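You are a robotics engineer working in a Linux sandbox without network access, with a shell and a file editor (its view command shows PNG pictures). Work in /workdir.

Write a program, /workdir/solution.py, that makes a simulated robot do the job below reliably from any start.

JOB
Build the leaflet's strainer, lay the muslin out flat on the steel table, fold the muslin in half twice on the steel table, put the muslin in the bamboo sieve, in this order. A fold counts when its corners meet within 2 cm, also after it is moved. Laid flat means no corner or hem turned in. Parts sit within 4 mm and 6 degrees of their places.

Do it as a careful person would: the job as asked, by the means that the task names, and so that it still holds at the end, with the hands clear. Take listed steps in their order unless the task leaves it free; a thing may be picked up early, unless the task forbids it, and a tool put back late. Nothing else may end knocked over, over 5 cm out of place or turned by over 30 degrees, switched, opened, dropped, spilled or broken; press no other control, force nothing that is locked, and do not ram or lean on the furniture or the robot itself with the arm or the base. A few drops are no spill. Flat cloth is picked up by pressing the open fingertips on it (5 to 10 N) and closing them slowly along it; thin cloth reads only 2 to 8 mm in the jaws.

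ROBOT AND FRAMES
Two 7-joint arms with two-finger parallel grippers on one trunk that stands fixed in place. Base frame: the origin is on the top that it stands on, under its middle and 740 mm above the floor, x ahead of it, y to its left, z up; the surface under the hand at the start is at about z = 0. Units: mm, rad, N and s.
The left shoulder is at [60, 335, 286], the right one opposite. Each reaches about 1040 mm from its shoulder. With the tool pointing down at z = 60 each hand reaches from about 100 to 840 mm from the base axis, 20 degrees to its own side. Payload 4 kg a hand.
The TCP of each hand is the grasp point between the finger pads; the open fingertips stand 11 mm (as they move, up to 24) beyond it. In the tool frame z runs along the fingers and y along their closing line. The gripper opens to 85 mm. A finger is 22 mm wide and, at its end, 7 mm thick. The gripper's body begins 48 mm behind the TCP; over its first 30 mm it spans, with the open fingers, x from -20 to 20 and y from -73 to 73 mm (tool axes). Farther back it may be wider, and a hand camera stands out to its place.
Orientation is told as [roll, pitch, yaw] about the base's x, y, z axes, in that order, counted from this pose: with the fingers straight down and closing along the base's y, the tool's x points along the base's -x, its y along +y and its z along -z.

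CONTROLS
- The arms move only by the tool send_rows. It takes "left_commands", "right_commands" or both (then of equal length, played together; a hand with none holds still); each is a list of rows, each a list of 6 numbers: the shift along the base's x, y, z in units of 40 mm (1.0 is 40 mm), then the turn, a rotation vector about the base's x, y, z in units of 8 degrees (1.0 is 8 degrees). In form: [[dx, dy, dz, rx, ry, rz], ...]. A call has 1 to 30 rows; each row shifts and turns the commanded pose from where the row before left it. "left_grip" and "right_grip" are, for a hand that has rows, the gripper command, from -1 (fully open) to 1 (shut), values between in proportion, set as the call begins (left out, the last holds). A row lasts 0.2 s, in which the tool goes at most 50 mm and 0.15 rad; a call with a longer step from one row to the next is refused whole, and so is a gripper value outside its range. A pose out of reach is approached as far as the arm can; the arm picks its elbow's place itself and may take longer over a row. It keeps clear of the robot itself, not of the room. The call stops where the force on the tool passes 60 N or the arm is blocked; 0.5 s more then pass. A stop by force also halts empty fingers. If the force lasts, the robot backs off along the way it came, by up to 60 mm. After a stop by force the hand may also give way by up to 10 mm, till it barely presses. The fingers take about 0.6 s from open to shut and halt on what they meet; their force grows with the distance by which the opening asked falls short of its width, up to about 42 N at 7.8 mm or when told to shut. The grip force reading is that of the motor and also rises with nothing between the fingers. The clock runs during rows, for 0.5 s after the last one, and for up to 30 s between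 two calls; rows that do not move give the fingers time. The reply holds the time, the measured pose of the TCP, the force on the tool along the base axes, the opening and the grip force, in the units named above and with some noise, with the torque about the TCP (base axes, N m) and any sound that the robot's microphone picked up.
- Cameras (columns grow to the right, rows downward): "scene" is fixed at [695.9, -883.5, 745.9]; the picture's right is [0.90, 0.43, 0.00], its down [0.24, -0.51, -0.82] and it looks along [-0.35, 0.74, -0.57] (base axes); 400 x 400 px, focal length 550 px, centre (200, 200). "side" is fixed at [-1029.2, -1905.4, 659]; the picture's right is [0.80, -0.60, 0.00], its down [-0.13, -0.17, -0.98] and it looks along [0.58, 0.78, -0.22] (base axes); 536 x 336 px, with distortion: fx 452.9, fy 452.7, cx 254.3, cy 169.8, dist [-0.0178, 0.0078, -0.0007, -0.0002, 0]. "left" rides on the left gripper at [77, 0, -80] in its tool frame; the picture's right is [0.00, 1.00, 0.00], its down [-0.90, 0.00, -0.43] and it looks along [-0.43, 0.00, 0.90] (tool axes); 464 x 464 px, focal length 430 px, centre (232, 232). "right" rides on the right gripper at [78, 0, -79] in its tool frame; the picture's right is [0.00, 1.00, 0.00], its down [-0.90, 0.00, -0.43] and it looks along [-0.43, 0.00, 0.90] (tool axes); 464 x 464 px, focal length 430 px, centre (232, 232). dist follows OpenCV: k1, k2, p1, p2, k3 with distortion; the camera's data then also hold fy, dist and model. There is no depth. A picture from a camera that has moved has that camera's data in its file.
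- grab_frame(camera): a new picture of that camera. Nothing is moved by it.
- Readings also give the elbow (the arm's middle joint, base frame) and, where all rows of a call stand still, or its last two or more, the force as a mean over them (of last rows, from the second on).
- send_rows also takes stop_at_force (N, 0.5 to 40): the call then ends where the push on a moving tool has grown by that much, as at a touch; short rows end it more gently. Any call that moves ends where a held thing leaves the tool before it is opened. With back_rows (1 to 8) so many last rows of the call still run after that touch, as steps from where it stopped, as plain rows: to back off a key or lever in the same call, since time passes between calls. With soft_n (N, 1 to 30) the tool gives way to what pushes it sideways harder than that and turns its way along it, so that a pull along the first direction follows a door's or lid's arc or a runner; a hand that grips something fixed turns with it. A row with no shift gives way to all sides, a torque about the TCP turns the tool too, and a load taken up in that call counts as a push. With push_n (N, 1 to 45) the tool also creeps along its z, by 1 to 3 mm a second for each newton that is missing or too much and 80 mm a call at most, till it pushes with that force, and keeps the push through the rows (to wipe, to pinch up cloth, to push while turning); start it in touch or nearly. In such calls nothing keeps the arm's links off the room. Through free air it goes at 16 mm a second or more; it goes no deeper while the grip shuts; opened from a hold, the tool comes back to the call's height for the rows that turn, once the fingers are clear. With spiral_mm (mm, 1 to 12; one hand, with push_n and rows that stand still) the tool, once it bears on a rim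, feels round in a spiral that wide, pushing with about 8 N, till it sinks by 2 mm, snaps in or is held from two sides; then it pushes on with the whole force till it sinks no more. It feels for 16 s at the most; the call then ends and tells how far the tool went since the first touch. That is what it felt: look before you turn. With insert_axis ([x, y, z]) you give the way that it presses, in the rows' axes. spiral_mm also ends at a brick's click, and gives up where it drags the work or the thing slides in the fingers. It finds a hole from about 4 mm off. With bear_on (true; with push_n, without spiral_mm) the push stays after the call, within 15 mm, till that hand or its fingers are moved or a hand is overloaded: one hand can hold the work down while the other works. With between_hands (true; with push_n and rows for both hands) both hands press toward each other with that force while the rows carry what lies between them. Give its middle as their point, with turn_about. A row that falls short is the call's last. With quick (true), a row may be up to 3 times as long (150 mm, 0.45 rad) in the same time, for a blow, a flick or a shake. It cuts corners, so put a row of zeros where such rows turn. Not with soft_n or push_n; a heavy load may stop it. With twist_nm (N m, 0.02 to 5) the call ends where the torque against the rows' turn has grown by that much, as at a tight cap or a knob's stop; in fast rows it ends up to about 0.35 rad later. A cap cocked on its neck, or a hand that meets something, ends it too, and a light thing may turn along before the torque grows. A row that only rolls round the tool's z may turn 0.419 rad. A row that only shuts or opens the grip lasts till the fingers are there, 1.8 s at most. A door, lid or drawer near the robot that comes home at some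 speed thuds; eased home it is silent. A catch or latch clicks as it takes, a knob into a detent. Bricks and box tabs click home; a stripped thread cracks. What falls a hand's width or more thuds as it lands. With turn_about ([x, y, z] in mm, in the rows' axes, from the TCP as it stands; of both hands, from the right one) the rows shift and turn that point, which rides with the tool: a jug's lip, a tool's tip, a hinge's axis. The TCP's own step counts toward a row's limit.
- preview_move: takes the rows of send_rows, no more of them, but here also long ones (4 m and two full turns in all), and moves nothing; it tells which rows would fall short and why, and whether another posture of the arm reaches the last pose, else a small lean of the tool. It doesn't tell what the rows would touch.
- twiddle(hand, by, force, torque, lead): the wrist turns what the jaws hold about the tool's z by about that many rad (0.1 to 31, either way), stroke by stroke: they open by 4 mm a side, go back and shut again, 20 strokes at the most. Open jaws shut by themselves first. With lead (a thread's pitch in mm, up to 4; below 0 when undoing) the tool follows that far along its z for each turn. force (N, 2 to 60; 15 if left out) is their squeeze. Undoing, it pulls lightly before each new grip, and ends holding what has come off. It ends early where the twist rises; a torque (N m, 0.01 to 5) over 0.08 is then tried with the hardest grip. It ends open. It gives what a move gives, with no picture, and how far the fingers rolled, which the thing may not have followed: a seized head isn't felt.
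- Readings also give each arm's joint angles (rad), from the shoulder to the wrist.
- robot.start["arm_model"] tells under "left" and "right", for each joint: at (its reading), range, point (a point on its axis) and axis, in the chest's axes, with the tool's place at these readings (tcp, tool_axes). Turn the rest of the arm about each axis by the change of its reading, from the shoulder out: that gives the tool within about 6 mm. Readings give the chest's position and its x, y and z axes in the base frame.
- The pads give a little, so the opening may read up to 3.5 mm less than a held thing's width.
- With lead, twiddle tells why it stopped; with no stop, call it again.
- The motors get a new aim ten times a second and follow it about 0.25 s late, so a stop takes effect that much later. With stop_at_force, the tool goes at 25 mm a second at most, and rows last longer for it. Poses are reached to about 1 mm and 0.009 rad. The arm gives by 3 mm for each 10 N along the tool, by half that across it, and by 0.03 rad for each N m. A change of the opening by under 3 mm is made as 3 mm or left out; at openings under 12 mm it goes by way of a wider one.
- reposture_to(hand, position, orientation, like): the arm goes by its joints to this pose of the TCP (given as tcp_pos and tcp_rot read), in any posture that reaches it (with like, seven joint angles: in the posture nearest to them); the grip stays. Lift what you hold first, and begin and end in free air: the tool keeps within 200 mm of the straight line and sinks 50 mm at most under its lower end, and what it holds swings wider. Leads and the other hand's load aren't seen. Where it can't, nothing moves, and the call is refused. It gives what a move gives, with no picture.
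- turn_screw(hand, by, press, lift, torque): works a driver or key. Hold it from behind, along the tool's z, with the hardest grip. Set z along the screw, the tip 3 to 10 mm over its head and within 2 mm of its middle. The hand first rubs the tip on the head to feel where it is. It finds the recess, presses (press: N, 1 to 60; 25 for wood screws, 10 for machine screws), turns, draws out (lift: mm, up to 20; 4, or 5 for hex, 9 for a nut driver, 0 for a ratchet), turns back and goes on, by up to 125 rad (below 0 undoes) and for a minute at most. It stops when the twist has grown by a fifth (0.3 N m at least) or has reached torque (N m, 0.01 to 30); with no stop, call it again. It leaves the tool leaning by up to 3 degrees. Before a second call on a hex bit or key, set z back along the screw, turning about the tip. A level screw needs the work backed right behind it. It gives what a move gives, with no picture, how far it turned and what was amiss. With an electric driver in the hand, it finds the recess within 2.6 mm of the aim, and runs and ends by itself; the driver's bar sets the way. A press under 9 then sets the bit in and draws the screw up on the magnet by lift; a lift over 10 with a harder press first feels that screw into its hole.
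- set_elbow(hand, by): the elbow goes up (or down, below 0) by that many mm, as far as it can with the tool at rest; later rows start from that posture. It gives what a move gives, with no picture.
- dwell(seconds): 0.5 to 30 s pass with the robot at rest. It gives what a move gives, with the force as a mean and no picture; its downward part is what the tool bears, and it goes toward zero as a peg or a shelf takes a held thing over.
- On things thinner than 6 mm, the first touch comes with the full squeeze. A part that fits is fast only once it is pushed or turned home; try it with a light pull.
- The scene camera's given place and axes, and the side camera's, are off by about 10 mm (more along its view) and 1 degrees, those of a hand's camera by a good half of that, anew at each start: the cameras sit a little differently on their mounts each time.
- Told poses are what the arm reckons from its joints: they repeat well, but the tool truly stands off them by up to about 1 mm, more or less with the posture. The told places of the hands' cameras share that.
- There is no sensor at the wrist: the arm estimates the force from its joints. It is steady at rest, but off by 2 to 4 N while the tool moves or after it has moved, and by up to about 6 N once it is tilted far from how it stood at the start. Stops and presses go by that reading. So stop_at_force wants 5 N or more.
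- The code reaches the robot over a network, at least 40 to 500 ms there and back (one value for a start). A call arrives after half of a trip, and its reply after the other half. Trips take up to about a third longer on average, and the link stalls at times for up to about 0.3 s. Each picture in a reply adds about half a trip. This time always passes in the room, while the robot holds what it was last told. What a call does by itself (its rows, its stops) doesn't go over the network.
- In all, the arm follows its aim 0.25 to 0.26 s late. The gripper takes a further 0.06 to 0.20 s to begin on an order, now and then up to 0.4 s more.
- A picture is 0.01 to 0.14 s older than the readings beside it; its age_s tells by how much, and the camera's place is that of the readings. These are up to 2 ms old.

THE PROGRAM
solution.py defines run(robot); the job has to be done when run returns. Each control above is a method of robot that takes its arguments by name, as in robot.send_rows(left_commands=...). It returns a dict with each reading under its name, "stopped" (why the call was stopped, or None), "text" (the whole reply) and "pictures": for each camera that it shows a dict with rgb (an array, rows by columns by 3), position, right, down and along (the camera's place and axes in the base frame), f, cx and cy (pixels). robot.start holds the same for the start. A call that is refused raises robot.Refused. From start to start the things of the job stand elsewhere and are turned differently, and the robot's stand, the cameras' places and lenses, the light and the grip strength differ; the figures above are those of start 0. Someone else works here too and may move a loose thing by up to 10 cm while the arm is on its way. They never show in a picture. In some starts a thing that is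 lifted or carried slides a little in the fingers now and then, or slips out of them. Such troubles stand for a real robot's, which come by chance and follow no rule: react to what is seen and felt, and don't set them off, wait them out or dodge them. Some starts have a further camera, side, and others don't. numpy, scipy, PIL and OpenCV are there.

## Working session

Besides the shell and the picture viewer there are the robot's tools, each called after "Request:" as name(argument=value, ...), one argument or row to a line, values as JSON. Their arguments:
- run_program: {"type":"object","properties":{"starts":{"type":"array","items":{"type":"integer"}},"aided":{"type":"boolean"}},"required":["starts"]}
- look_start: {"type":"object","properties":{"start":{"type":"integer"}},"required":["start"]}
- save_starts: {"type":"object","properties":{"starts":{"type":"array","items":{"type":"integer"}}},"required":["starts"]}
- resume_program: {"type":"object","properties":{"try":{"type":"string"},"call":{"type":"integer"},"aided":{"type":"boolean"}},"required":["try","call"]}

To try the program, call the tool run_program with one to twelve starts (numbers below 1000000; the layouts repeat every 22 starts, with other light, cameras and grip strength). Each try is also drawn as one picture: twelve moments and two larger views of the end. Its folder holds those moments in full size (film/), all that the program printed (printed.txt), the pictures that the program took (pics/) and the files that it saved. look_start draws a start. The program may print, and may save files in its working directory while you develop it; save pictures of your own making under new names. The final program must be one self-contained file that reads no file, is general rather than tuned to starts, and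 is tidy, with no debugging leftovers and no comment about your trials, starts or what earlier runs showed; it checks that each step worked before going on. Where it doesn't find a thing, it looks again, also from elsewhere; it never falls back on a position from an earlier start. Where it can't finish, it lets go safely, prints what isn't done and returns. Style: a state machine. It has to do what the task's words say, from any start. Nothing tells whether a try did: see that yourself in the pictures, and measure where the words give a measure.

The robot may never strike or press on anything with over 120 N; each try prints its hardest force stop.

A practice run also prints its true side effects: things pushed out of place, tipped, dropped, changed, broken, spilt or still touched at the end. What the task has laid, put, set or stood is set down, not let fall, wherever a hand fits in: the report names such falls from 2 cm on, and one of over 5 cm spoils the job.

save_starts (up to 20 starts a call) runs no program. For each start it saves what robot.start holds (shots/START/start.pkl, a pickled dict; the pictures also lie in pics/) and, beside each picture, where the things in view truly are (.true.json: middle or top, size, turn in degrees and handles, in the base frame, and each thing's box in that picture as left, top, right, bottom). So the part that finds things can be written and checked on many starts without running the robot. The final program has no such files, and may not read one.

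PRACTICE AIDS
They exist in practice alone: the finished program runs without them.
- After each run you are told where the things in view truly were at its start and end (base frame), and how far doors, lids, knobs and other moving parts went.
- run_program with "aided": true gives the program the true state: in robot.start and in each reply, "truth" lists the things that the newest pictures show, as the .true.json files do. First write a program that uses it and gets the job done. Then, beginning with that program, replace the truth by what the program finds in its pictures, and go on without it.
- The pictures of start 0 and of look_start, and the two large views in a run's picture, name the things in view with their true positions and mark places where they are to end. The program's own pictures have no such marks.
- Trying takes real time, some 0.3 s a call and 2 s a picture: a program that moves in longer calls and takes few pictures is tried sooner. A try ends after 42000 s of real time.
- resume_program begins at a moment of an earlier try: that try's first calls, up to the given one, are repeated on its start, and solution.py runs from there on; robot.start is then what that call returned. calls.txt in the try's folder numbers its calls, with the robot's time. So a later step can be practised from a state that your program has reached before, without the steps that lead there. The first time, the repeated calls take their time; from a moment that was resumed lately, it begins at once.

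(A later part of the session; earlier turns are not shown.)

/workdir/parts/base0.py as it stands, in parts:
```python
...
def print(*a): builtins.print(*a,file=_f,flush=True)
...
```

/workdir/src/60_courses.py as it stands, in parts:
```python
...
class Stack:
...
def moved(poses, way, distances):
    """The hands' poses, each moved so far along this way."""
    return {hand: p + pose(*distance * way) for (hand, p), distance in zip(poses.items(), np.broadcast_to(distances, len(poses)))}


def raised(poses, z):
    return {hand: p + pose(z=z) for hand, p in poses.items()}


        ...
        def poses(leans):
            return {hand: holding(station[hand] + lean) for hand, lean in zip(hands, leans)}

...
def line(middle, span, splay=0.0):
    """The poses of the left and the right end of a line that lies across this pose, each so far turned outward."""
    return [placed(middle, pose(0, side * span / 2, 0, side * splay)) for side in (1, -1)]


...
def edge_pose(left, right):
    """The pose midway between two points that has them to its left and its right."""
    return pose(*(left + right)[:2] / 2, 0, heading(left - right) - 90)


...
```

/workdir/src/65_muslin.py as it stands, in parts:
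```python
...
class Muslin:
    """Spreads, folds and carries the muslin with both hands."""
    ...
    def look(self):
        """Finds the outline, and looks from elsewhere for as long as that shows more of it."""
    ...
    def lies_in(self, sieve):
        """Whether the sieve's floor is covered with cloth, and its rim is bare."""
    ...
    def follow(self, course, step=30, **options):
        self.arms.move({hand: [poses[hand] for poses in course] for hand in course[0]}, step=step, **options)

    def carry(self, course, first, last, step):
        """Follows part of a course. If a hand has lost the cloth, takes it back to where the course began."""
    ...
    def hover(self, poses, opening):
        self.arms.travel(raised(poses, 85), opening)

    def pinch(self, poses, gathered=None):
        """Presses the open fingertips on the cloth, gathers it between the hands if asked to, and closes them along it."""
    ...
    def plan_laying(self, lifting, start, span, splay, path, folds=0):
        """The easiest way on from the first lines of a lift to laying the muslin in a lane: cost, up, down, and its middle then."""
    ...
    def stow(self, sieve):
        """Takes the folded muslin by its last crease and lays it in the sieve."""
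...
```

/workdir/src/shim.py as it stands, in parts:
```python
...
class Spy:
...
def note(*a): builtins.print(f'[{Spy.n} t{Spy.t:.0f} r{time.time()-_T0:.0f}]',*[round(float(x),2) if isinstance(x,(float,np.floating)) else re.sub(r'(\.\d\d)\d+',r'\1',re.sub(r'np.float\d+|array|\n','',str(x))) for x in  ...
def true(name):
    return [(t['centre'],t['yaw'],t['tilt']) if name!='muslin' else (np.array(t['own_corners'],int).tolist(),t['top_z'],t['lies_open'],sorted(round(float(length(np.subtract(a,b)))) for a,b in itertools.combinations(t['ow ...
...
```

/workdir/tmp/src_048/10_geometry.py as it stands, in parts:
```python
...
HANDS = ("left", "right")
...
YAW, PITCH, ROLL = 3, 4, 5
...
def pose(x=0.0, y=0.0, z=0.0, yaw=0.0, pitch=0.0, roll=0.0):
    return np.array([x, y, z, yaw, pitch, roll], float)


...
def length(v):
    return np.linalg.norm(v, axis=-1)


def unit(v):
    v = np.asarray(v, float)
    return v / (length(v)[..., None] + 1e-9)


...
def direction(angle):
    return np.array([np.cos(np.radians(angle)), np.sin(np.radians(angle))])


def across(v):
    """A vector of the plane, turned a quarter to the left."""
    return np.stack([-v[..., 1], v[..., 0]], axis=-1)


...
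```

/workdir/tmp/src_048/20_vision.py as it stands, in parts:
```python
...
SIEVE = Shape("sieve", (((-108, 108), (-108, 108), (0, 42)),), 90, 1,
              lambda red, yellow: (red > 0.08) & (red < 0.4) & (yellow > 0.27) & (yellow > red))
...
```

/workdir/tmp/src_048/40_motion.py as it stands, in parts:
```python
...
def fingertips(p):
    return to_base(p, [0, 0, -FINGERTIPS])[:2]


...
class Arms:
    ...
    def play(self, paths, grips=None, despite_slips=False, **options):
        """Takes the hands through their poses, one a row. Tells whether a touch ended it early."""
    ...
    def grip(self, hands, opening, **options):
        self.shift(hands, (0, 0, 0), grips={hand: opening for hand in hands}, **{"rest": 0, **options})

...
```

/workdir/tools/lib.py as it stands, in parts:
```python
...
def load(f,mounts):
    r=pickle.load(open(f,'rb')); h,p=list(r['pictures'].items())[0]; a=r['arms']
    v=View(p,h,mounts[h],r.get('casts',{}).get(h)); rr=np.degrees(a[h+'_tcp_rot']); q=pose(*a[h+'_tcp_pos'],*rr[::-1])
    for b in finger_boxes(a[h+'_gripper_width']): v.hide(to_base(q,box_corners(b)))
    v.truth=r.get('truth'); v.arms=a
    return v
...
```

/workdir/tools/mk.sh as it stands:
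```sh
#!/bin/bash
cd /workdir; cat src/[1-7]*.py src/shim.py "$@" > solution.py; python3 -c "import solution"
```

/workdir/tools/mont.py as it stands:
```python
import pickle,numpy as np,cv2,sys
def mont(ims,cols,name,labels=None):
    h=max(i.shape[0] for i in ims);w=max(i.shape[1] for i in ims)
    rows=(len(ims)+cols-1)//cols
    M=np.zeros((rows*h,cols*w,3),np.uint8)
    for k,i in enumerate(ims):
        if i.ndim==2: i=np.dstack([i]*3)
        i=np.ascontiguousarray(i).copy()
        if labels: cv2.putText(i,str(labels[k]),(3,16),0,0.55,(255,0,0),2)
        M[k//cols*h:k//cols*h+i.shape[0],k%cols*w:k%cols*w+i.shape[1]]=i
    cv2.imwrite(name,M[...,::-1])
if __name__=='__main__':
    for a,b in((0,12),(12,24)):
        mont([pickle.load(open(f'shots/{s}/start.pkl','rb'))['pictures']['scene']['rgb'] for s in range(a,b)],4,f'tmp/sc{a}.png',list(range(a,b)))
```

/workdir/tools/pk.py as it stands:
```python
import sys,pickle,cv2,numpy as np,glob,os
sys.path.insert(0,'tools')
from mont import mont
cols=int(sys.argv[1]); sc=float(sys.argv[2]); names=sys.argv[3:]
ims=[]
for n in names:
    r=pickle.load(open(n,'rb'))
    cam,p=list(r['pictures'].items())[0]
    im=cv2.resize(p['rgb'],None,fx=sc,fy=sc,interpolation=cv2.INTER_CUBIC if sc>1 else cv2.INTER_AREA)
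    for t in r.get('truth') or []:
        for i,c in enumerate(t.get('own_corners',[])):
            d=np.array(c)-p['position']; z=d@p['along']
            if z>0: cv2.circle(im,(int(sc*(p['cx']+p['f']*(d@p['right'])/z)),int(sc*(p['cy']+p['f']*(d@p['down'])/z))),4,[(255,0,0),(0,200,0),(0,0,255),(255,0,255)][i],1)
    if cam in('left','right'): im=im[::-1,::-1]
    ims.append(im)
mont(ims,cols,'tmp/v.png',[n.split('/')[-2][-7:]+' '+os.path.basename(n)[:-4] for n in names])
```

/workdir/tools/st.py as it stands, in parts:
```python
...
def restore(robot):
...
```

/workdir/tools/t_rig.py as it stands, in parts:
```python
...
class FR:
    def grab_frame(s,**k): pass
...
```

```bash
cd /workdir && for d in runs/039* runs/040* runs/041* runs/043* runs/044* runs/045*; do echo "== $d"; grep -v "^\[.*\]    !" $d/log.txt | cut -c1-230 | head -24; done
```

```text
== runs/039_start14
[3 t375 r6] LOOK 2 0.97 [312.1 315.4 303.2 309.2] [ 0.2 10.7  3.8  2.5] [301.7 103.2] [([[305, -122, 10], [512, 104, 17], [297, 324, 1], [88, 97, 2]], 17.0, 0.97, [307, 308, 308, 309, 424, 446])]
[3 t375 r6] FLAT
[3 t375 r15] FOLD 0.35 1.46 {'side': 24, 'bite': 26, 'opening': 34, 'roll': 2, 'short': 24, 'z': 6, 'tilt': 25, 'slack': 1, 'drag': 8, 'open': 48, 'line': 14, 'skim': 4} {'left': ([484.9, 102.2,  31.2, 225.9,  -6. ,  -1. ]), 'righ
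[6 t388 r25] near hems {'left': (-1.39), 'right': (-0.19)}
[6 t388 r25] rel b l2(-8,25,1) r3(-5,28,2)
[9 t394 r38] pinched [1.6, 1.6]
[13 t399 r72] far hems {'left': (-5.49), 'right': (-5.49)}
[16 t401 r86] down [([[298, -113, 7], [500, 118, 16], [488, 130, 11], [290, -84, 20]], 20.0, 0.5, [18, 33, 291, 292, 307, 308])]
[16 t401 r86] rel d l1(14,24,16) l2(-3,25,11) r0(30,28,7) r3(4,13,20)
[20 t404 r93] up [([[304, -119, 5], [509, 113, 10], [499, 116, 18], [296, -107, 4]], 18.0, 0.5, [13, 14, 302, 306, 306, 310])]
[20 t404 r93] rel o l1(24,27,10) l2(14,22,18) r0(38,28,5) r3(24,25,4)
[24 t414 r109] stroke 0.23 right [455.  141.7  24.  237.9   0.    0. ] [-0.7  0.4  4.6  0.2  0.1 -0.1] [-0.3  0.5 -0.6] [-2.4  2.6 20.9]
[26 t416 r112] stroked [([[304, -119, 5], [510, 113, 6], [509, 109, 15], [296, -107, 4]], 17.0, 0.5, [10, 14, 304, 307, 307, 310])]
[26 t416 r112] rel s l1(24,28,6) l2(27,24,15) r0(38,28,5) r3(24,25,4)
[30 t426 r131] stroke 0.01 right [265.9 -56.9  24.7 225.9   0.   -6. ] [-0.   0.5  3.9 -0.2  0.  -0.2] [-2.4  0.6  0.1] [-1.4  2.2 18.6]
[32 t428 r134] stroked [([[305, -119, 4], [510, 113, 6], [509, 109, 15], [297, -115, 1]], 16.0, 0.51, [9, 10, 306, 309, 310, 312])]
[32 t428 r134] rel s l1(24,28,6) l2(27,24,15) r0(39,27,4) r3(30,30,1)
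[36 t435 r139] LOOK 2 0.49 [313.3 154.6 318.3 156.9] [1.9 2.2 7.7 4.8] [348.3  50. ] [([[305, -119, 4], [510, 113, 6], [509, 109, 15], [297, -115, 1]], 16.0, 0.51, [9, 10, 306, 309, 310, 312])]
[36 t435 r140] FOLD 1.29 1.29 {'side': 24, 'bite': 29, 'opening': 36, 'roll': 3, 'short': 25, 'z': 9, 'tilt': 25, 'slack': 1, 'drag': 12, 'open': 48, 'line': 14, 'skim': 8} {'left': ([389.5, 182.3,  36.5, -19.5, -18. ,  17. ]), 'r
[40 t445 r147] near hems {'left': (-1.99), 'right': (-0.49)}
[40 t445 r147] rel b r0(-9,27,4) r3(-12,19,1)
[43 t451 r161] pinched [8.4, 2.7]
[47 t456 r199] far hems {'left': (7.40), 'right': (1.70)}
[50 t458 r214] down [([[484, 86, 11], [501, 108, 5], [503, 98, 4], [480, 91, 12]], 24.0, 0.25, [6, 10, 24, 25, 28, 28])]
== runs/040_start34
[10 t402 r14] LOOK 6 0.96 [307.  308.3 310.9 310.9] [ 4.7 11.9  1.7  1.3] [360.2 114.2] [([[373, 335, 3], [570, 100, 8], [344, -106, 6], [140, 125, 1]], 11.0, 0.97, [306, 307, 308, 314, 431, 442])]
[10 t402 r14] FLAT
[10 t402 r22] FOLD 0.22 0.73 {'side': 24, 'bite': 26, 'opening': 34, 'roll': 2, 'short': 24, 'z': 6, 'tilt': 25, 'slack': 1, 'drag': 8, 'open': 48, 'line': 14, 'skim': 4} {'left': ([381.6, 303.8,  32.1, 131.4,  -6. ,  25. ]), 'rig
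[13 t416 r32] near hems {'left': (1.90), 'right': (7.60)}
[13 t416 r32] rel b l3(-10,24,1) r2(-8,22,6)
[16 t423 r47] pinched [1.7, 2.0]
[20 t428 r75] far hems {'left': (-3.99), 'right': (-5.79)}
[23 t431 r87] down [([[364, 327, 2], [563, 94, 7], [548, 84, 21], [343, 304, 11]], 21.0, 0.5, [23, 32, 301, 304, 305, 306])]
[23 t431 r87] rel d l0(24,27,2) l3(-7,23,11) r1(21,19,7) r2(3,17,21)
[27 t435 r98] up [([[369, 332, 3], [564, 92, 4], [563, 93, 13], [361, 319, 17]], 17.0, 0.5, [9, 21, 303, 305, 308, 309])]
[27 t435 r98] rel o l0(31,27,3) l3(17,23,17) r1(21,21,4) r2(20,20,13)
[31 t446 r116] stroke -0.01 left [332.6 276.9  24.7 131.4   0.    6. ] [-0.1  0.2  3.2 -0.2 -0.1  0. ] [ 0.1 -1.1 -0.8] [-4.  -8.7 19.9]
[33 t448 r118] stroked [([[369, 332, 3], [564, 92, 4], [563, 93, 13], [366, 325, 13]], 15.0, 0.5, [9, 13, 304, 306, 308, 309])]
[33 t448 r118] rel s l0(31,27,3) l3(24,24,13) r1(21,21,4) r2(20,20,13)
[37 t461 r139] stroke 0.29 left [511.6  65.4  25.7 287.4  -6.    6. ] [ 0.4 -0.1  4.4 -0.2 -0.2  0.2] [-1.4  1.3  0. ] [-4.  -5.9 19.1]
[39 t462 r143] stroked [([[364, 332, 3], [575, 105, 1], [577, 110, 9], [361, 326, 13]], 14.0, 0.5, [10, 12, 305, 308, 308, 310])]
[39 t462 r143] rel s l0(28,31,3) l3(21,28,13) r1(37,19,1) r2(42,16,9)
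[48 t470 r153] LOOK 6 0.49 [308.9 155.7 315.9 156.8] [6.5 0.9 3.  4. ] [415.2 165.4] [([[364, 332, 3], [575, 105, 1], [577, 110, 9], [361, 326, 13]], 14.0, 0.5, [10, 12, 305, 308, 308, 310])]
[48 t470 r154] FOLD 0.82 0.82 {'side': 24, 'bite': 29, 'opening': 36, 'roll': 3, 'short': 25, 'z': 9, 'tilt': 25, 'slack': 1, 'drag': 12, 'open': 48, 'line': 14, 'skim': 8} {'left': ([550.9, 107.7,  35.9, 225.3, -12. , -13. ]), 'r
[52 t481 r162] near hems {'left': (0.40), 'right': (-1.09)}
[52 t481 r162] rel b l0(-12,25,3) l3(-10,18,13)
[55 t488 r182] pinched [3.3, 3.6]
[59 t493 r229] far hems {'left': (0.80), 'right': (-2.79)}
[62 t496 r250] down [([[552, 133, 12], [566, 107, 1], [569, 109, 7], [551, 126, 24]], 32.0, 0.24, [7, 14, 30, 30, 32, 33])]
== runs/041_start34
[7 t399 r10] LOOK 4 0.96 [307.5 308.2 310.6 311.1] [ 4.8 11.7  2.2  1. ] [360.2 114.2] [([[373, 335, 3], [570, 100, 8], [344, -106, 6], [140, 125, 1]], 11.0, 0.97, [306, 307, 308, 314, 431, 442])]
[7 t399 r11] SHIFT right [250.7 185.   24.  360.    0.    0. ] [320 140] 0.0
[18 t427 r61] LOOK 2 0.97 [309.7 310.4 314.6 307.3] [9.3 1.1 1.6 4.6] [324.  139.8] [([[337, 360, 2], [534, 125, 9], [308, -81, 6], [102, 151, 1]], 11.0, 0.98, [306, 307, 310, 314, 433, 442])]
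[18 t427 r63] PAIR 0 [338.  358.3] 0 [104.  154.3] 0 TURN {'left': ([532.1, 228. ,  32.3, 240. ,  -6. , -20. ]), 'right': ([403.4,   0.1,  32.1, 234. ,  -6. , -26. ])}
[21 t432 r67] hems {'left': (1.50), 'right': (-0.29)}
[21 t432 r67] rel b l0(-9,24,2) r3(-8,28,1)
[24 t438 r94] pinched [2.0, 2.0]
[30 t450 r170] up [([[551, 241, 10], [297, 354, 1], [130, 113, 1], [399, -16, 25]], 25.0, 0.96, [278, 293, 299, 299, 385, 440])]
[30 t450 r170] rel u l0(18,23,10) r3(15,15,25)
[34 t462 r209] stroke None right [497.2 254.   25.  240.    6.    0. ] [-0.8 -0.2  3.7 -0.3 -0.3 -0.3] [-0.1  2.4 -0.5] [-1.6 -1.6 20.7]
[39 t476 r264] stroke None right [358.3  13.3  24.  240.    0.    0. ] [-0.   0.3  2.3  0.   0.1  0. ] [-0.5  0.8  0.6] [ 0.   2.  19.6]
[41 t477 r269] stroked [([[553, 244, 1], [299, 353, 1], [134, 112, 1], [413, -33, 6]], 11.0, 0.97, [276, 292, 310, 314, 403, 439])]
[41 t477 r269] rel s l0(18,27,1) r3(36,23,6)
[41 t477 r269] STATE SURVEY
[41 t477 r269] STATE ASSESS
[44 t481 r274] LOOK 2 0.96 [311.1 308.  308.4 311.9] [ 0.5  1.9 21.1  2.9] [344.7 177.8] [([[553, 244, 1], [299, 353, 1], [134, 112, 1], [413, -33, 6]], 11.0, 0.97, [276, 292, 310, 314, 403, 439])]
[44 t481 r274] STATE SMOOTH
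[44 t481 r274] PASS 0
[48 t495 r306] stroke None left [263.6 299.1  26.5 151.3 -12.    6. ] [ 0.3  0.8  3.9 -0.2 -0.4 -0.2] [-0.8 -0.8 -0.4] [ 0.6 -2.4 19.7]
[53 t510 r342] stroke None left [350.8 327.   24.  242.3   0.    0. ] [ 0.8 -1.   3.1 -0.1  0.1  0. ] [-0.2 -0.5  0. ] [-1.6 -2.9 19.2]
[54 t512 r346] STATE ASSESS
[58 t518 r352] LOOK 2 0.97 [312.7 315.4 310.4 307.1] [ 1.1  4.1 23.   1.2] [347.3 184.4] [([[557, 251, 1], [297, 356, 1], [138, 115, 1], [416, -26, 6]], 11.0, 0.97, [280, 289, 311, 312, 400, 441])]
[58 t518 r352] STATE SMOOTH
[58 t518 r352] PASS 1
== runs/043_start56
[0 t0 r488] STATE SURVEY
[0 t0 r488] STATE ASSESS
[3 t371 r494] LOOK 2 0.98 [314.6 307.9 311.8 315.9] [ 4.7 10.7  6.   6.8] [337.2 179.5] [([[271, 388, 1], [537, 238, 1], [398, -30, 1], [128, 122, 1]], 9.0, 0.98, [302, 302, 305, 310, 425, 437])]
[3 t371 r494] FLAT 0
[3 t371 r494] STATE FOLD
[3 t371 r495] FOLD 0 [(0.24)]
[6 t378 r499] hems {'right': (-0.59), 'left': (-2.09)}
[8 t378 r500] hems {'right': (0.60), 'left': (-0.29)}
[8 t378 r500] rel m 0(159,150,1) 1(-146,147,1) 2(-154,-155,1) 3(156,-152,1)
[11 t386 r517] pinched [1.7, 1.7]
[12 t386 r518] pinch [([[287, 384, 1], [527, 244, 1], [387, -23, 1], [140, 114, 1]], 21.0, 0.9, [278, 282, 301, 307, 408, 419])]
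[12 t386 r518] rel p 0(143,154,1) 1(-135,147,1) 2(-141,-154,1) 3(141,-154,1)
[15 t391 r539] hang [([[513, 150, 30], [528, 126, 33], [321, -89, 26], [328, -80, 29]], 181.0, 0.1, [12, 28, 287, 295, 299, 307])]
[15 t391 r539] rel h 0(30,151,30) 1(3,144,33) 2(-3,-154,26) 3(-1,-143,29)
[19 t398 r567] stroked [([[441, 213, 1], [481, 167, 1], [271, -45, 10], [282, -24, 13]], 17.0, 0.49, [24, 61, 276, 286, 299, 309])]
[19 t398 r567] rel s 0(-75,144,1) 1(-136,140,1) 2(-137,-158,10) 3(-130,-136,13)
[19 t398 r567] STATE ASSESS
[22 t404 r572] LOOK 2 0.48 [314.6 153.9 319.  149.8] [ 4.3 11.   7.3  1.4] [328.4 117.1] [([[441, 213, 1], [481, 167, 1], [271, -45, 10], [282, -24, 13]], 17.0, 0.49, [24, 61, 276, 286, 299, 309])]
[22 t404 r572] FLAT 1
[22 t404 r572] STATE FOLD
[22 t404 r573] FOLD 1 [(0.86), (0.85)]
[25 t409 r578] hems {'left': (-1.79), 'right': (-0.59)}
[27 t409 r579] hems {'left': (0.90), 'right': (-0.59)}
[27 t409 r579] rel m 0(148,-3,1) 1(147,-64,1) 2(-151,-82,10) 3(-128,-74,13)
== runs/044_start56
[0 t0 r6] STATE SURVEY
[0 t0 r6] STATE ASSESS
[3 t372 r13] LOOK 2 0.98 [314.8 308.1 311.8 315.5] [ 4.3 11.3  5.8  6.9] [337.2 179.6] [([[271, 388, 1], [537, 238, 1], [398, -30, 1], [128, 122, 1]], 9.0, 0.98, [302, 302, 305, 310, 425, 437])]
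[3 t372 r13] FLAT 0
[3 t372 r13] STATE FOLD
[3 t372 r16] FOLD 0 [(1.04), (0.42), (0.26), inf]
[6 t380 r22] hems [1.5 nan 0.  0. ]
[6 t380 r22] rel b l0(-11,18,1) r3(-6,20,1)
[9 t386 r32] pinched [2.9, 1.7]
[13 t390 r52] hems [nan 1.5 nan 0.3]
[16 t392 r62] hems [-2.7  nan -1.5  nan]
[20 t397 r79] up [([[520, 254, 15], [525, 246, 1], [387, -20, 1], [375, 5, 27]], 27.0, 0.5, [17, 38, 285, 288, 300, 305])]
[20 t397 r79] rel u l0(19,20,15) l1(27,15,1) r2(30,21,1) r3(8,5,27)
[24 t411 r108] stroke None left [473.6 270.7  25.7  61.9   6.    6. ] [ 0.6  0.2  3.  -0.1  0.1 -0.1] [-0.3  1.5 -0.1] [-2.9 -3.1 19.3]
[29 t427 r142] stroke None right [341.6  15.1  26.2  73.9  -6.   12. ] [-0.4  0.   5.2  0.3 -0.3 -0. ] [0.2 1.8 2.2] [-1.   2.6 19.2]
[31 t428 r145] stroked [([[538, 253, 14], [531, 247, 1], [385, -15, 1], [383, -9, 17]], 18.0, 0.5, [16, 17, 296, 300, 304, 309])]
[31 t428 r145] rel s 0(36,159,14) 1(32,150,1) 2(26,-149,1) 3(21,-145,17)
[31 t428 r145] STATE ASSESS
[35 t437 r152] LOOK 2 0.49 [314.2 156.7 315.2 155.9] [5.  8.4 5.8 1.4] [397.3 156.2] [([[538, 253, 14], [531, 247, 1], [385, -15, 1], [383, -9, 17]], 18.0, 0.5, [16, 17, 296, 300, 304, 309])]
[35 t437 r152] FLAT 1
[35 t437 r152] STATE FOLD
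[35 t437 r153] FOLD 1 [(1.20)]
[39 t447 r160] hems [nan 3.6 nan 0.9]
[39 t447 r160] rel m 0(-155,71,14) 1(-146,68,1) 2(154,78,1) 3(149,73,17)
== runs/045_start56
[4 t441 r944] LOOK 2 0.45 [302.2 147.2 303.  149.3] [5.7 3.2 4.4 1.1] [394.1 155.6] [([[538, 253, 14], [531, 247, 1], [385, -15, 1], [383, -9, 17]], 18.0, 0.5, [16, 17, 296, 300, 304, 309])]
[5 t441 r944] C [[538.0, 253.0, 14.0], [531.0, 247.0, 1.0], [385.0, -15.0, 1.0], [383.0, -9.0, 17.0]]
[7 t444 r948] C [[538.0, 253.0, 14.0], [531.0, 247.0, 1.0], [385.0, -15.0, 1.0], [383.0, -9.0, 17.0]]
[10 t455 r970] F [-0.7  1.2  8.5]
[11 t455 r971] C [[543.0, 251.0, 1.0], [530.0, 246.0, 0.0], [385.0, -15.0, 1.0], [383.0, -9.0, 17.0]]
[13 t456 r976] C [[541.0, 252.0, 9.0], [530.0, 246.0, 1.0], [385.0, -15.0, 1.0], [383.0, -9.0, 17.0]]
[14 t456 r977] C [[541.0, 252.0, 9.0], [530.0, 246.0, 1.0], [385.0, -15.0, 1.0], [383.0, -9.0, 17.0]]
[17 t467 r1008] F [-6.2  2.2 40.2]
[20 t480 r1059] C [[548.0, 250.0, 0.0], [535.0, 245.0, 0.0], [385.0, -15.0, 1.0], [382.0, -8.0, 17.0]]
[22 t481 r1066] C [[542.0, 252.0, 9.0], [531.0, 246.0, 1.0], [385.0, -15.0, 1.0], [382.0, -8.0, 17.0]]
[24 t492 r1080] C [[542.0, 252.0, 9.0], [531.0, 246.0, 1.0], [385.0, -15.0, 1.0], [382.0, -8.0, 17.0]]
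[26 t496 r1086] C [[542.0, 252.0, 9.0], [531.0, 246.0, 1.0], [385.0, -15.0, 1.0], [382.0, -8.0, 17.0]]
[29 t504 r1108] F [-1.1  0.   9.9]
[30 t504 r1109] C [[542.0, 252.0, 9.0], [531.0, 246.0, 1.0], [385.0, -15.0, 0.0], [386.0, -12.0, 1.0]]
[32 t506 r1115] C [[542.0, 252.0, 9.0], [531.0, 246.0, 1.0], [385.0, -16.0, 1.0], [384.0, -11.0, 12.0]]
[33 t506 r1116] C [[542.0, 252.0, 9.0], [531.0, 246.0, 1.0], [385.0, -16.0, 1.0], [384.0, -11.0, 12.0]]
[36 t516 r1148] F [-3.7 -3.8 38.6]
[39 t529 r1199] C [[542.0, 252.0, 9.0], [531.0, 246.0, 1.0], [388.0, -13.0, 0.0], [388.0, -9.0, 1.0]]
[41 t531 r1205] C [[542.0, 252.0, 9.0], [531.0, 246.0, 1.0], [385.0, -16.0, 1.0], [384.0, -12.0, 11.0]]
[43 t542 r1221] C [[542.0, 252.0, 9.0], [531.0, 246.0, 1.0], [385.0, -16.0, 1.0], [384.0, -12.0, 11.0]]
```

```bash
cd /workdir && cp -r src tmp/src_049 && python3 - <<'E'
import pickle,glob,numpy as np
np.set_printoptions(precision=0,suppress=True)
for d in sorted(glob.glob('runs/049*/state.pk')):
    s=pickle.load(open(d,'rb')); print(d[5:18],np.array(s['table']),s['pan'][:4],s['leaflet'][:4])
E
grep -n "def restore" -A14 tmp/*.py tmp/src_04*/shim.py | head -20; grep -n "^LEAFLET\|^PAN\|^SIEVE\|^BATTEN" -A2 src/*.py | cut -c1-200
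```

```text
049_start100/ [ 731. -455.  451.] [ 340. -321.    0.    0.] [ 506. -173.    0.   -2.]
049_start101/ [ 728. -455.  448.] [ 341. -320.    0.   -0.] [ 512. -149.    0.   -6.]
049_start102/ [ 731. -458.  451.] [ 341. -320.   -0.    0.] [ 494. -176.    0.   -2.]
049_start103/ [ 731. -506.  400.] [ 341. -371.   -0.   -0.] [ 515. -188.    0.    2.]
049_start105/ [ 728. -455.  448.] [ 339. -320.    0.    0.] [ 497. -176.    0.    4.]
049_start106/ [ 728. -503.  400.] [ 340. -370.    0.    0.] [ 503. -158.    0.   -4.]
049_start107/ [ 731. -455.  451.] [ 340. -321.   -0.    0.] [ 491. -143.    0.    3.]
049_start96/s [ 728. -590.  448.] [ 340. -320.   -0.    0.] [ 512. -113.    0.   -4.]
049_start97/s [ 731. -506.  400.] [ 341. -370.    0.   -0.] [ 524. -107.    0.   -3.]
049_start98/s [ 722. -455.  448.] [ 340. -321.   -0.    0.] [ 506. -128.    0.    8.]
tmp/st.py:3:def restore(robot):
tmp/st.py-4-    st=STATES[min(STATES,key=lambda t:abs(t-robot.r.start.get('t',robot.start['t']-1)))]
tmp/st.py-5-    pickle.dump(st,open('state.pk','wb'))
tmp/st.py-6-    job=Job(robot); room,arms,S=job.room,job.arms,job.strainer; room.wall,room.right_edge,room.left_edge=st['table']
tmp/st.py-7-    room.things=[Thing(s,np.array(st[s.name])) for s in (LEAFLET,PAN,SIEVE)]
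tmp/st.py-8-    arms.mounts={h:np.array(m) for h,m in st['mounts'].items()}; arms.casts={h:np.array(m) for h,m in st.get('casts',{}).items()}
tmp/st.py-9-    arms.last_yaw={h:unwound(h,arms.pose(h))[3] for h in HANDS}
tmp/st.py-10-    S.leaflet,S.pan=room.things[:2]; S.parts[SIEVE]=room.things[2:]; job.muslin=Muslin(arms,room)
tmp/st.py-11-    job.states[State.SURVEY]=(lambda:State.ASSESS,None,1)
tmp/st.py-12-    return job
src/20_vision.py:136:PAN = Shape("pan", (((-120, 120), (-95, 95), (0, 75)),), 180, -1,
src/20_vision.py-137-            lambda red, yellow: red + yellow < -0.35)
src/20_vision.py:138:SIEVE = Shape("sieve", (((-108, 108), (-108, 108), (0, 42)),), 90, 1,
src/20_vision.py-139-              lambda red, yellow: (red > 0.08) & (red < 0.4) & (yellow > 0.27) & (yellow > red))
src/20_vision.py:140:BATTEN = batten((-7.5, 7.5), (0.5, 17), 11.5, 25)
src/20_vision.py:141:BATTEN_ON_ITS_SIDE = batten((-12.5, 4.5), (4, 19), 12.5, 23)  # with its underside towards -y
src/20_vision.py:142:BATTEN_OVERTURNED = batten((-7.5, 7.5), (8, 25), 11.5, 25)
src/20_vision.py:143:LEAFLET = Shape("leaflet", (((0, 8), (-210, 210), (0, 297)), ((0, 165), (-160, 160), (90, 200))), 360)
src/20_vision.py:144:LEAFLET_LEAN = 26
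src/20_vision.py-145-
src/20_vision.py-146-ON_A_TOP = pose(300, 300, 0.01, 60, 0.01, 0.01)     # how far a fit may change each part of a pose
--
src/20_vision.py:281:LEAFLET_PRINT = (
src/20_vision.py-282-    (10, -200, 200, pale), (22, -148, -52, SIEVE.coloured), (25, 110, 200, pale), (44, 85, 148, PAN.coloured),
src/20_vision.py-283-    (70, -205, -162, pale), (70, -148, -52, SIEVE.coloured), (70, -40, 30, pale), (70, 70, 135, SIEVE.coloured),
--
src/50_strainer.py:8:BATTEN_LIES = ((BATTEN, 0), (BATTEN_OVERTURNED, 0), (BATTEN_ON_ITS_SIDE, 0), (BATTEN_ON_ITS_SIDE, 180))
src/50_strainer.py-9-PART_OPENING = 32
src/50_strainer.py-10-TOPPLING_LEAN = 46
--
src/65_muslin.py:5:SIEVE_WALLS = Shape("sieve", tuple(box for wall in ((99, 108), (-108, -99))
src/65_muslin.py-6-                                  for box in ((wall, (-108, 108), (0, 42)), ((-108, 108), wall, (0, 42)))), 90)
src/65_muslin.py-7-
```

```bash
cd /workdir && ls runs/049_start103 | tr '\n' ' '; ls runs/049_start103/film
```

```text
calls.txt film film.png log.txt p004.pkl p005.pkl p007.pkl p008.pkl p010.pkl p011.pkl p013.pkl p014.pkl p017.pkl p018.pkl p022.pkl p024.pkl p026.pkl p027.pkl p029.pkl p030.pkl p033.pkl p035.pkl p037.pkl p044.pkl p052.pkl p054.pkl p056.pkl p057.pkl p059.pkl p060.pkl p063.pkl p065.pkl p067.pkl p074.pkl p083.pkl p085.pkl p087.pkl p088.pkl p090.pkl p091.pkl p095.pkl p097.pkl p104.pkl p113.pkl p115.pkl p117.pkl p118.pkl p130.pkl p131.pkl p133.pkl p134.pkl p143.pkl p144.pkl p147.pkl p148.pkl p150.pkl p151.pkl p156.pkl p157.pkl p161.pkl p162.pkl p164.pkl p165.pkl p167.pkl p168.pkl p172.pkl p173.pkl p176.pkl p177.pkl p179.pkl p180.pkl p185.pkl p186.pkl p190.pkl p191.pkl p193.pkl p194.pkl p196.pkl p197.pkl p201.pkl p202.pkl p205.pkl p206.pkl p209.pkl p211.pkl p213.pkl p214.pkl p227.pkl pics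 printed.txt solution.py state.pk 00_0s.png
01_23s.png
02_49s.png
03_75s.png
04_101s.png
05_139s.png
06_165s.png
07_214s.png
08_267s.png
09_355s.png
10_445s.png
11_546s.png
```

View /workdir/runs/049_start103/film.png

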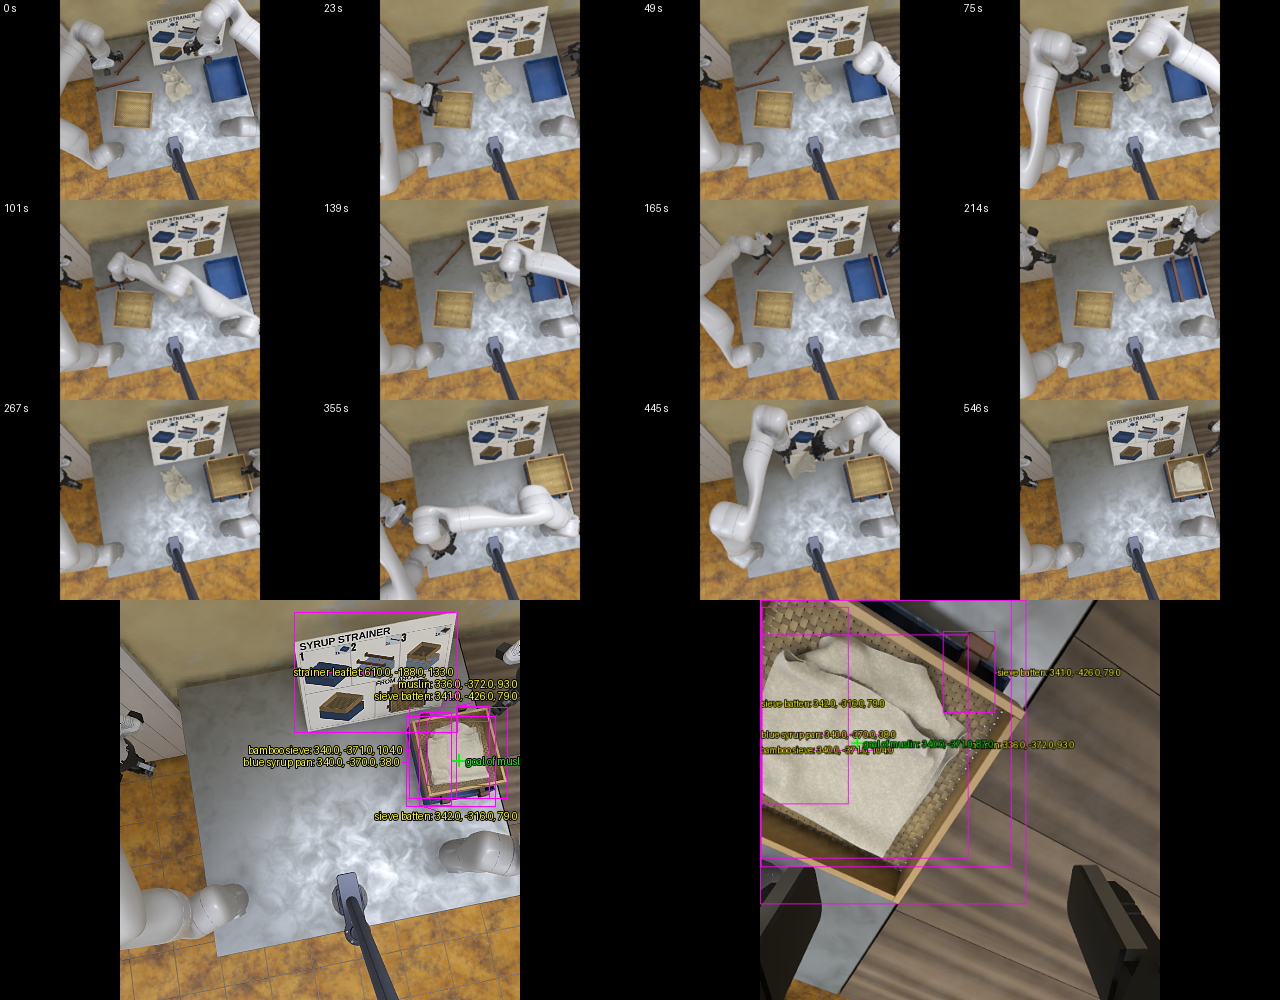

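```bash
cd /workdir && cat tools/st.py | cut -c1-300; cd runs/049_start103; python3 ../../tools/pk.py 2>/dev/null; cd ../..; python3 tools/pk.py 4 0.8 runs/049_start103/p{147,148,176,177,205,206,214,227}.pkl
```

```text
# writes tmp/st.py: restore(robot) for the given run dirs (picked by the true leaflet + mounts are per start, so key on joint/time)
import sys,pickle,numpy as np,re
out={}
for d in sys.argv[1:]:
    d,call=d.split(':')
    st=pickle.load(open(f'runs/{d}/state.pk','rb'))
    t=float([l for l in open(f'runs/{d}/calls.txt') if l.startswith(call+' ')][0].split()[1])
    cv=lambda v:{k:cv(x) for k,x in v.items()} if isinstance(v,dict) else np.array(v).tolist()
    out[t]=cv(st)
open('tmp/st.py','w').write(f'STATES={out!r}\n'+'''
def restore(robot):
    st=STATES[min(STATES,key=lambda t:abs(t-robot.r.start.get('t',robot.start['t']-1)))]
    pickle.dump(st,open('state.pk','wb'))
    job=Job(robot); room,arms,S=job.room,job.arms,job.strainer; room.wall,room.right_edge,room.left_edge=st['table']
    room.things=[Thing(s,np.array(st[s.name])) for s in (LEAFLET,PAN,SIEVE)]
    arms.mounts={h:np.array(m) for h,m in st['mounts'].items()}; arms.casts={h:np.array(m) for h,m in st.get('casts',{}).items()}
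    arms.last_yaw={h:unwound(h,arms.pose(h))[3] for h in HANDS}
    S.leaflet,S.pan=room.things[:2]; S.parts[SIEVE]=room.things[2:]; job.muslin=Muslin(arms,room)
    job.states[State.SURVEY]=(lambda:State.ASSESS,None,1)
    return job
''')
```

View /workdir/tmp/v.png

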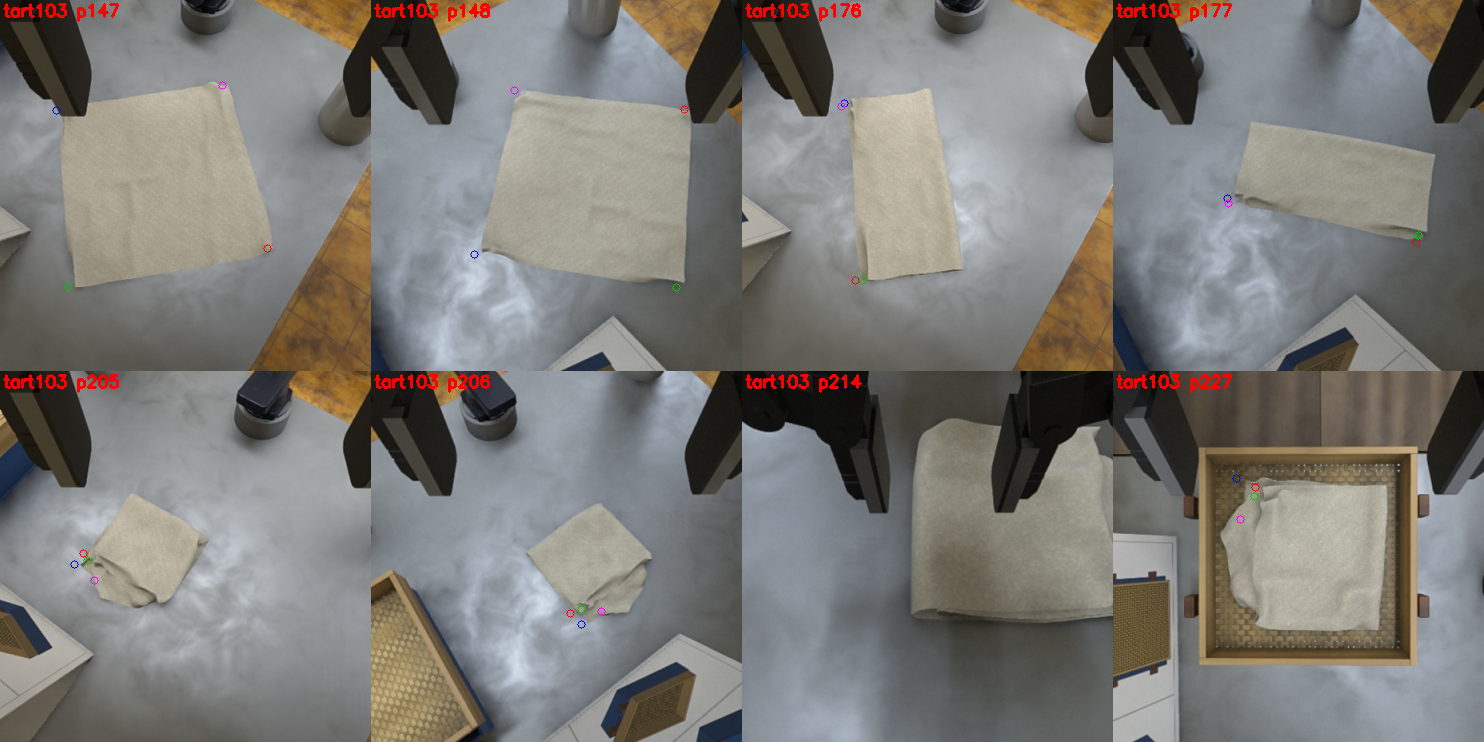

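```bash
cd /workdir && cat > tmp/mid.py <<'E'

SWING = ((-266, 178, 0), (-131, 130, 0), (-16, 60, 0), (39, 26, 0), (62, 10, 0))
def mrel(name,arms,poses,way):
    arms.robot.grab_frame(camera='scene')
    C=np.array([t['own_corners'] for t in Spy.truth if t['name']=='muslin'][0]); m=np.mean([fingertips(p) for p in poses.values()],axis=0)
    note('rel',name,*[f"{i}({(q[:2]-m)@way:.0f},{(q[:2]-m)@across(way):.0f},{q[2]:.0f})" for i,q in enumerate(C)],[x for x in true('muslin')[0][-1] if x<200])
def midfold(self,front,quick,inset,opening,path=SWING):
    """front: preferred direction of the flipped half"""
    arms,plans=self.arms,[]
    for k in (1,3) if self.folds else range(4):
        c=np.roll(self.outline.corners,-k,axis=0); left,right=(c[:2]+c[:1:-1])/2
        start,span=edge_pose(left,right),length(left-right)-2*inset
        if not self.folds and direction(start[YAW])@front<0.6: continue
        plan=self.plan_laying([line(start,span),line(start+pose(z=50),span-1)],start,span-1,0,path,self.folds+1)
        if plan: plans.append((plan[0]-2*direction(start[YAW])@front,start,*plan))
    _,start,cost,up,down,middle=min(plans,key=lambda p:p[0]); way=direction(start[YAW])
    note('FOLD',self.folds,cost,[p[3:] for p in up[0].values()],[p[3:] for p in down[-1].values()])
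    self.hover(up[0],opening); mrel('b',arms,up[0],way)
    self.pinch(up[0]); self.carry(up,1,2,30); self.follow(up[2:],30,despite_slips=True)
    way=unit(np.mean([fingertips(p) for p in down[-1].values()],axis=0)-middle)
    mrel('h',arms,up[-1],way)
    if quick: arms.play({h:[p[h] for p in down[1:]] for h in HANDS},despite_slips=True,quick=True)
    else: self.follow(down,25,despite_slips=True)
    mrel('d',arms,down[-1],way)
    arms.grip(HANDS,24); self.follow([raised(moved(down[-1],way,8),z) for z in (30,70)],15)
    mrel('u',arms,down[-1],way)
    self.folds,self.place,self.way=self.folds+1,middle,way
Muslin.midfold=midfold
E
cat > tmp/r.py <<'E'
def run(robot):
  try:
    job=restore(Spy(robot)); M=job.muslin; A=job.arms; M.look()
    C=np.array(true('muslin')[0][0])[:,:2]; front=unit(C[1]+C[2]-C[0]-C[3])
    M.midfold(front,1,40,34); M.look()
    M.midfold(np.zeros(2),1,24,44); M.look()
    M.way=-M.way; M.stow(job.strainer.parts[SIEVE][0]); M.lies_in(job.strainer.parts[SIEVE][0])
  except Exception as e: note(traceback.format_exc()); print('EXC',e)
E
python3 tools/st.py 049_start102:171 049_start103:145 049_start105:148; sed -n 143,149p runs/049_start103/calls.txt | cut -c1-100; tools/mk.sh tmp/st.py tmp/mid.py tmp/r.py
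```

```text
143 363.6 s grab_frame
144 364.3 s grab_frame
145 366.0 s send_rows
146 371.9 s send_rows
147 372.4 s grab_frame
148 373.0 s grab_frame
149 380.9 s send_rows
```

Request:
resume_program(
  try="049_start103",
  call=145,
  aided=true,
)

```text
start 103: the program ran to its end; ended at 505 s after 51 calls; force stops 0; side effects: none; picture: runs/050_start103/film.png
truly, at the start (base frame, mm): sieve batten middle [442.0, 260.0, 13.0], turned -86.0 degrees; sieve batten middle [590.0, 158.0, 13.0], turned -50.0 degrees; bamboo sieve middle [269.0, 189.0, 21.0], turned 75.0 degrees; muslin middle [382.0, -80.0, 14.0], its own corners [[494.0, -103.0, 1.0], [461.0, -7.0, 1.0], [313.0, -92.0, 1.0], [300.0, -174.0, 1.0]], 26% lying open; steel table top [320.0, -54.0, 0.0], turned 90.0 degrees; bamboo sieve top [269.0, 189.0, 4.0], turned -105.0 degrees; light switch rocker middle [734.0, 150.0, 453.0], turned to 7.0 degrees (shut -7.0, open 7.0); strainer leaflet middle [610.0, -188.0, 133.0], turned -90.0 degrees; blue syrup pan middle [340.0, -370.0, 38.0], turned 0.0 degrees
truly, at the end (base frame, mm): sieve batten middle [341.0, -426.0, 79.0], turned 0.0 degrees; sieve batten middle [342.0, -316.0, 79.0], turned 0.0 degrees; bamboo sieve middle [340.0, -371.0, 104.0], turned 90.0 degrees; muslin middle [326.0, -373.0, 93.0], its own corners [[415.0, -295.0, 97.0], [403.0, -304.0, 96.0], [407.0, -340.0, 88.0], [373.0, -309.0, 88.0]], 27% lying open; steel table top [320.0, -54.0, 0.0], turned 90.0 degrees; bamboo sieve top [340.0, -371.0, 87.0], turned 180.0 degrees; blue syrup pan middle [340.0, -370.0, 38.0], turned 0.0 degrees; strainer leaflet middle [610.0, -188.0, 133.0], turned -90.0 degrees; light switch rocker middle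 [734.0, 150.0, 453.0], turned to 7.0 degrees (shut -7.0, open 7.0)
truly, parts that move: light switch rocker turns from -7 (shut) to 7 (open) degrees: 7 at the start, 7 to 7 on the way, 7 at the end
```

```bash
cd /workdir && cat > tools/l.sh <<'E'
#!/bin/bash
d=$(ls -d /workdir/runs/* | tail -1); [ -n "$1" ] && d=$(ls -d /workdir/runs/$1*); echo $d
sed -E 's/ t[0-9]+ r[0-9]+\]/]/; s/\[\(\[\[.*\]\], /(/' $d/log.txt | grep -v "PAIR\|STATE\|hems\|\] up \|\] j " | cut -c1-200
E
chmod +x tools/l.sh; tools/l.sh
```

```text
/workdir/runs/050_start103
[3] LOOK 2 0.95 [308.9 310.1 313.1 301. ] [11.1  7.  10.8  5.6] [326.5 125.7] (13.0, 0.96, [298, 300, 301, 303, 424, 426])]
[3] FOLD 0 0.43 [([46.8,  0. ,  0. ]), ([226.8,   0. ,   0. ])] [([90.,  0.,  6.]), ([270.,   0.,   0.])]
[5] rel b 0(-152,153,10) 1(148,148,1) 2(142,-155,1) 3(-156,-148,1) []
[8] pinched [4.0, 1.6]
[11] rel h 0(-30,150,40) 1(-11,147,38) 2(-6,-158,52) 3(-6,-140,32) [19, 27]
[13] rel d 0(-130,152,21) 1(-134,142,11) 2(-107,-164,17) 3(-141,-145,1) [15, 42]
[16] rel u 0(-130,152,21) 1(-134,142,11) 2(-108,-164,17) 3(-141,-145,1) [15, 41]
[19] LOOK 2 0.49 [316.1 154.6 325.6 154.8] [ 5.3  1.1 11.6 23.2] [357.7  -3.1] (21.0, 0.5, [15, 41, 287, 298, 307, 317])]
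[19] FOLD 1 0.42 [([180.8, -12. ,   0. ]), ([360.8, -18. ,   0. ])] [([180.,  -6.,  12.]), ([360., -18.,   6.])]
[22] rel b 0(-157,-63,21) 1(-148,-67,11) 2(159,-45,17) 3(139,-78,1) [15, 41]
[25] pinched [2.9, 4.8]
[28] rel h 0(-27,-75,48) 1(-13,-70,46) 2(7,-29,31) 3(19,-64,67) [15, 39, 48, 51, 52, 60]
[30] rel d 0(-139,-64,13) 1(-126,-65,5) 2(-133,-22,1) 3(-83,-59,2) [15, 44, 44, 44, 57, 62]
[33] rel u 0(-136,-64,15) 1(-124,-65,5) 2(-131,-22,1) 3(-81,-59,2) [16, 44, 44, 45, 57, 62]
[37] LOOK 2 0.26 [162.6 151.9 171.1 166.2] [ 6.1  6.9 18.1  9.7] [362.4  -8.2] (31.0, 0.27, [16, 44, 44, 45, 57, 62])]
[37] STOW 0.43
[40] rel b
[43] pinched [2.9, 2.9]
[51] END 1.0 0.0 (120.0, 0.27, [15, 31, 37, 45, 46, 47])]
```

```bash
cd /workdir && cat tools/zoom.py | head -30; python3 tools/pk.py 4 0.8 runs/050_start103/p{011,013,018,019,028,030,036,037}.pkl
```

```text
# zoom.py COLS run:call:corner ...  (both views before that call, around the true corner)
exec(open('/workdir/tools/lib.py').read())
ims=[];lab=[]
for a in sys.argv[2:]:
    d,n,k=a.split(':')
    for f in [f for f in sorted(glob.glob(f'runs/{d}/p*.pkl')) if int(f.split('/p')[-1][:-4])<=int(n)][-2:]:
        v=loadp(f); c=np.array(tr(v,'muslin')[0]['own_corners'][int(k)]); G=Grid(tuple(c[:2]-55),tuple(c[:2]+55),0.4)
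        im=np.clip(sample(v.balanced,v.project(at_height(G.points,2))),0,255); im=np.clip((im-im.mean())*1.8+150,0,255).astype(np.uint8)[::-1,::-1]; ims.append(im); lab.append(a[9:]+' z%d'%c[2])
mont(ims,int(sys.argv[1]),'tmp/v.png',lab)
```

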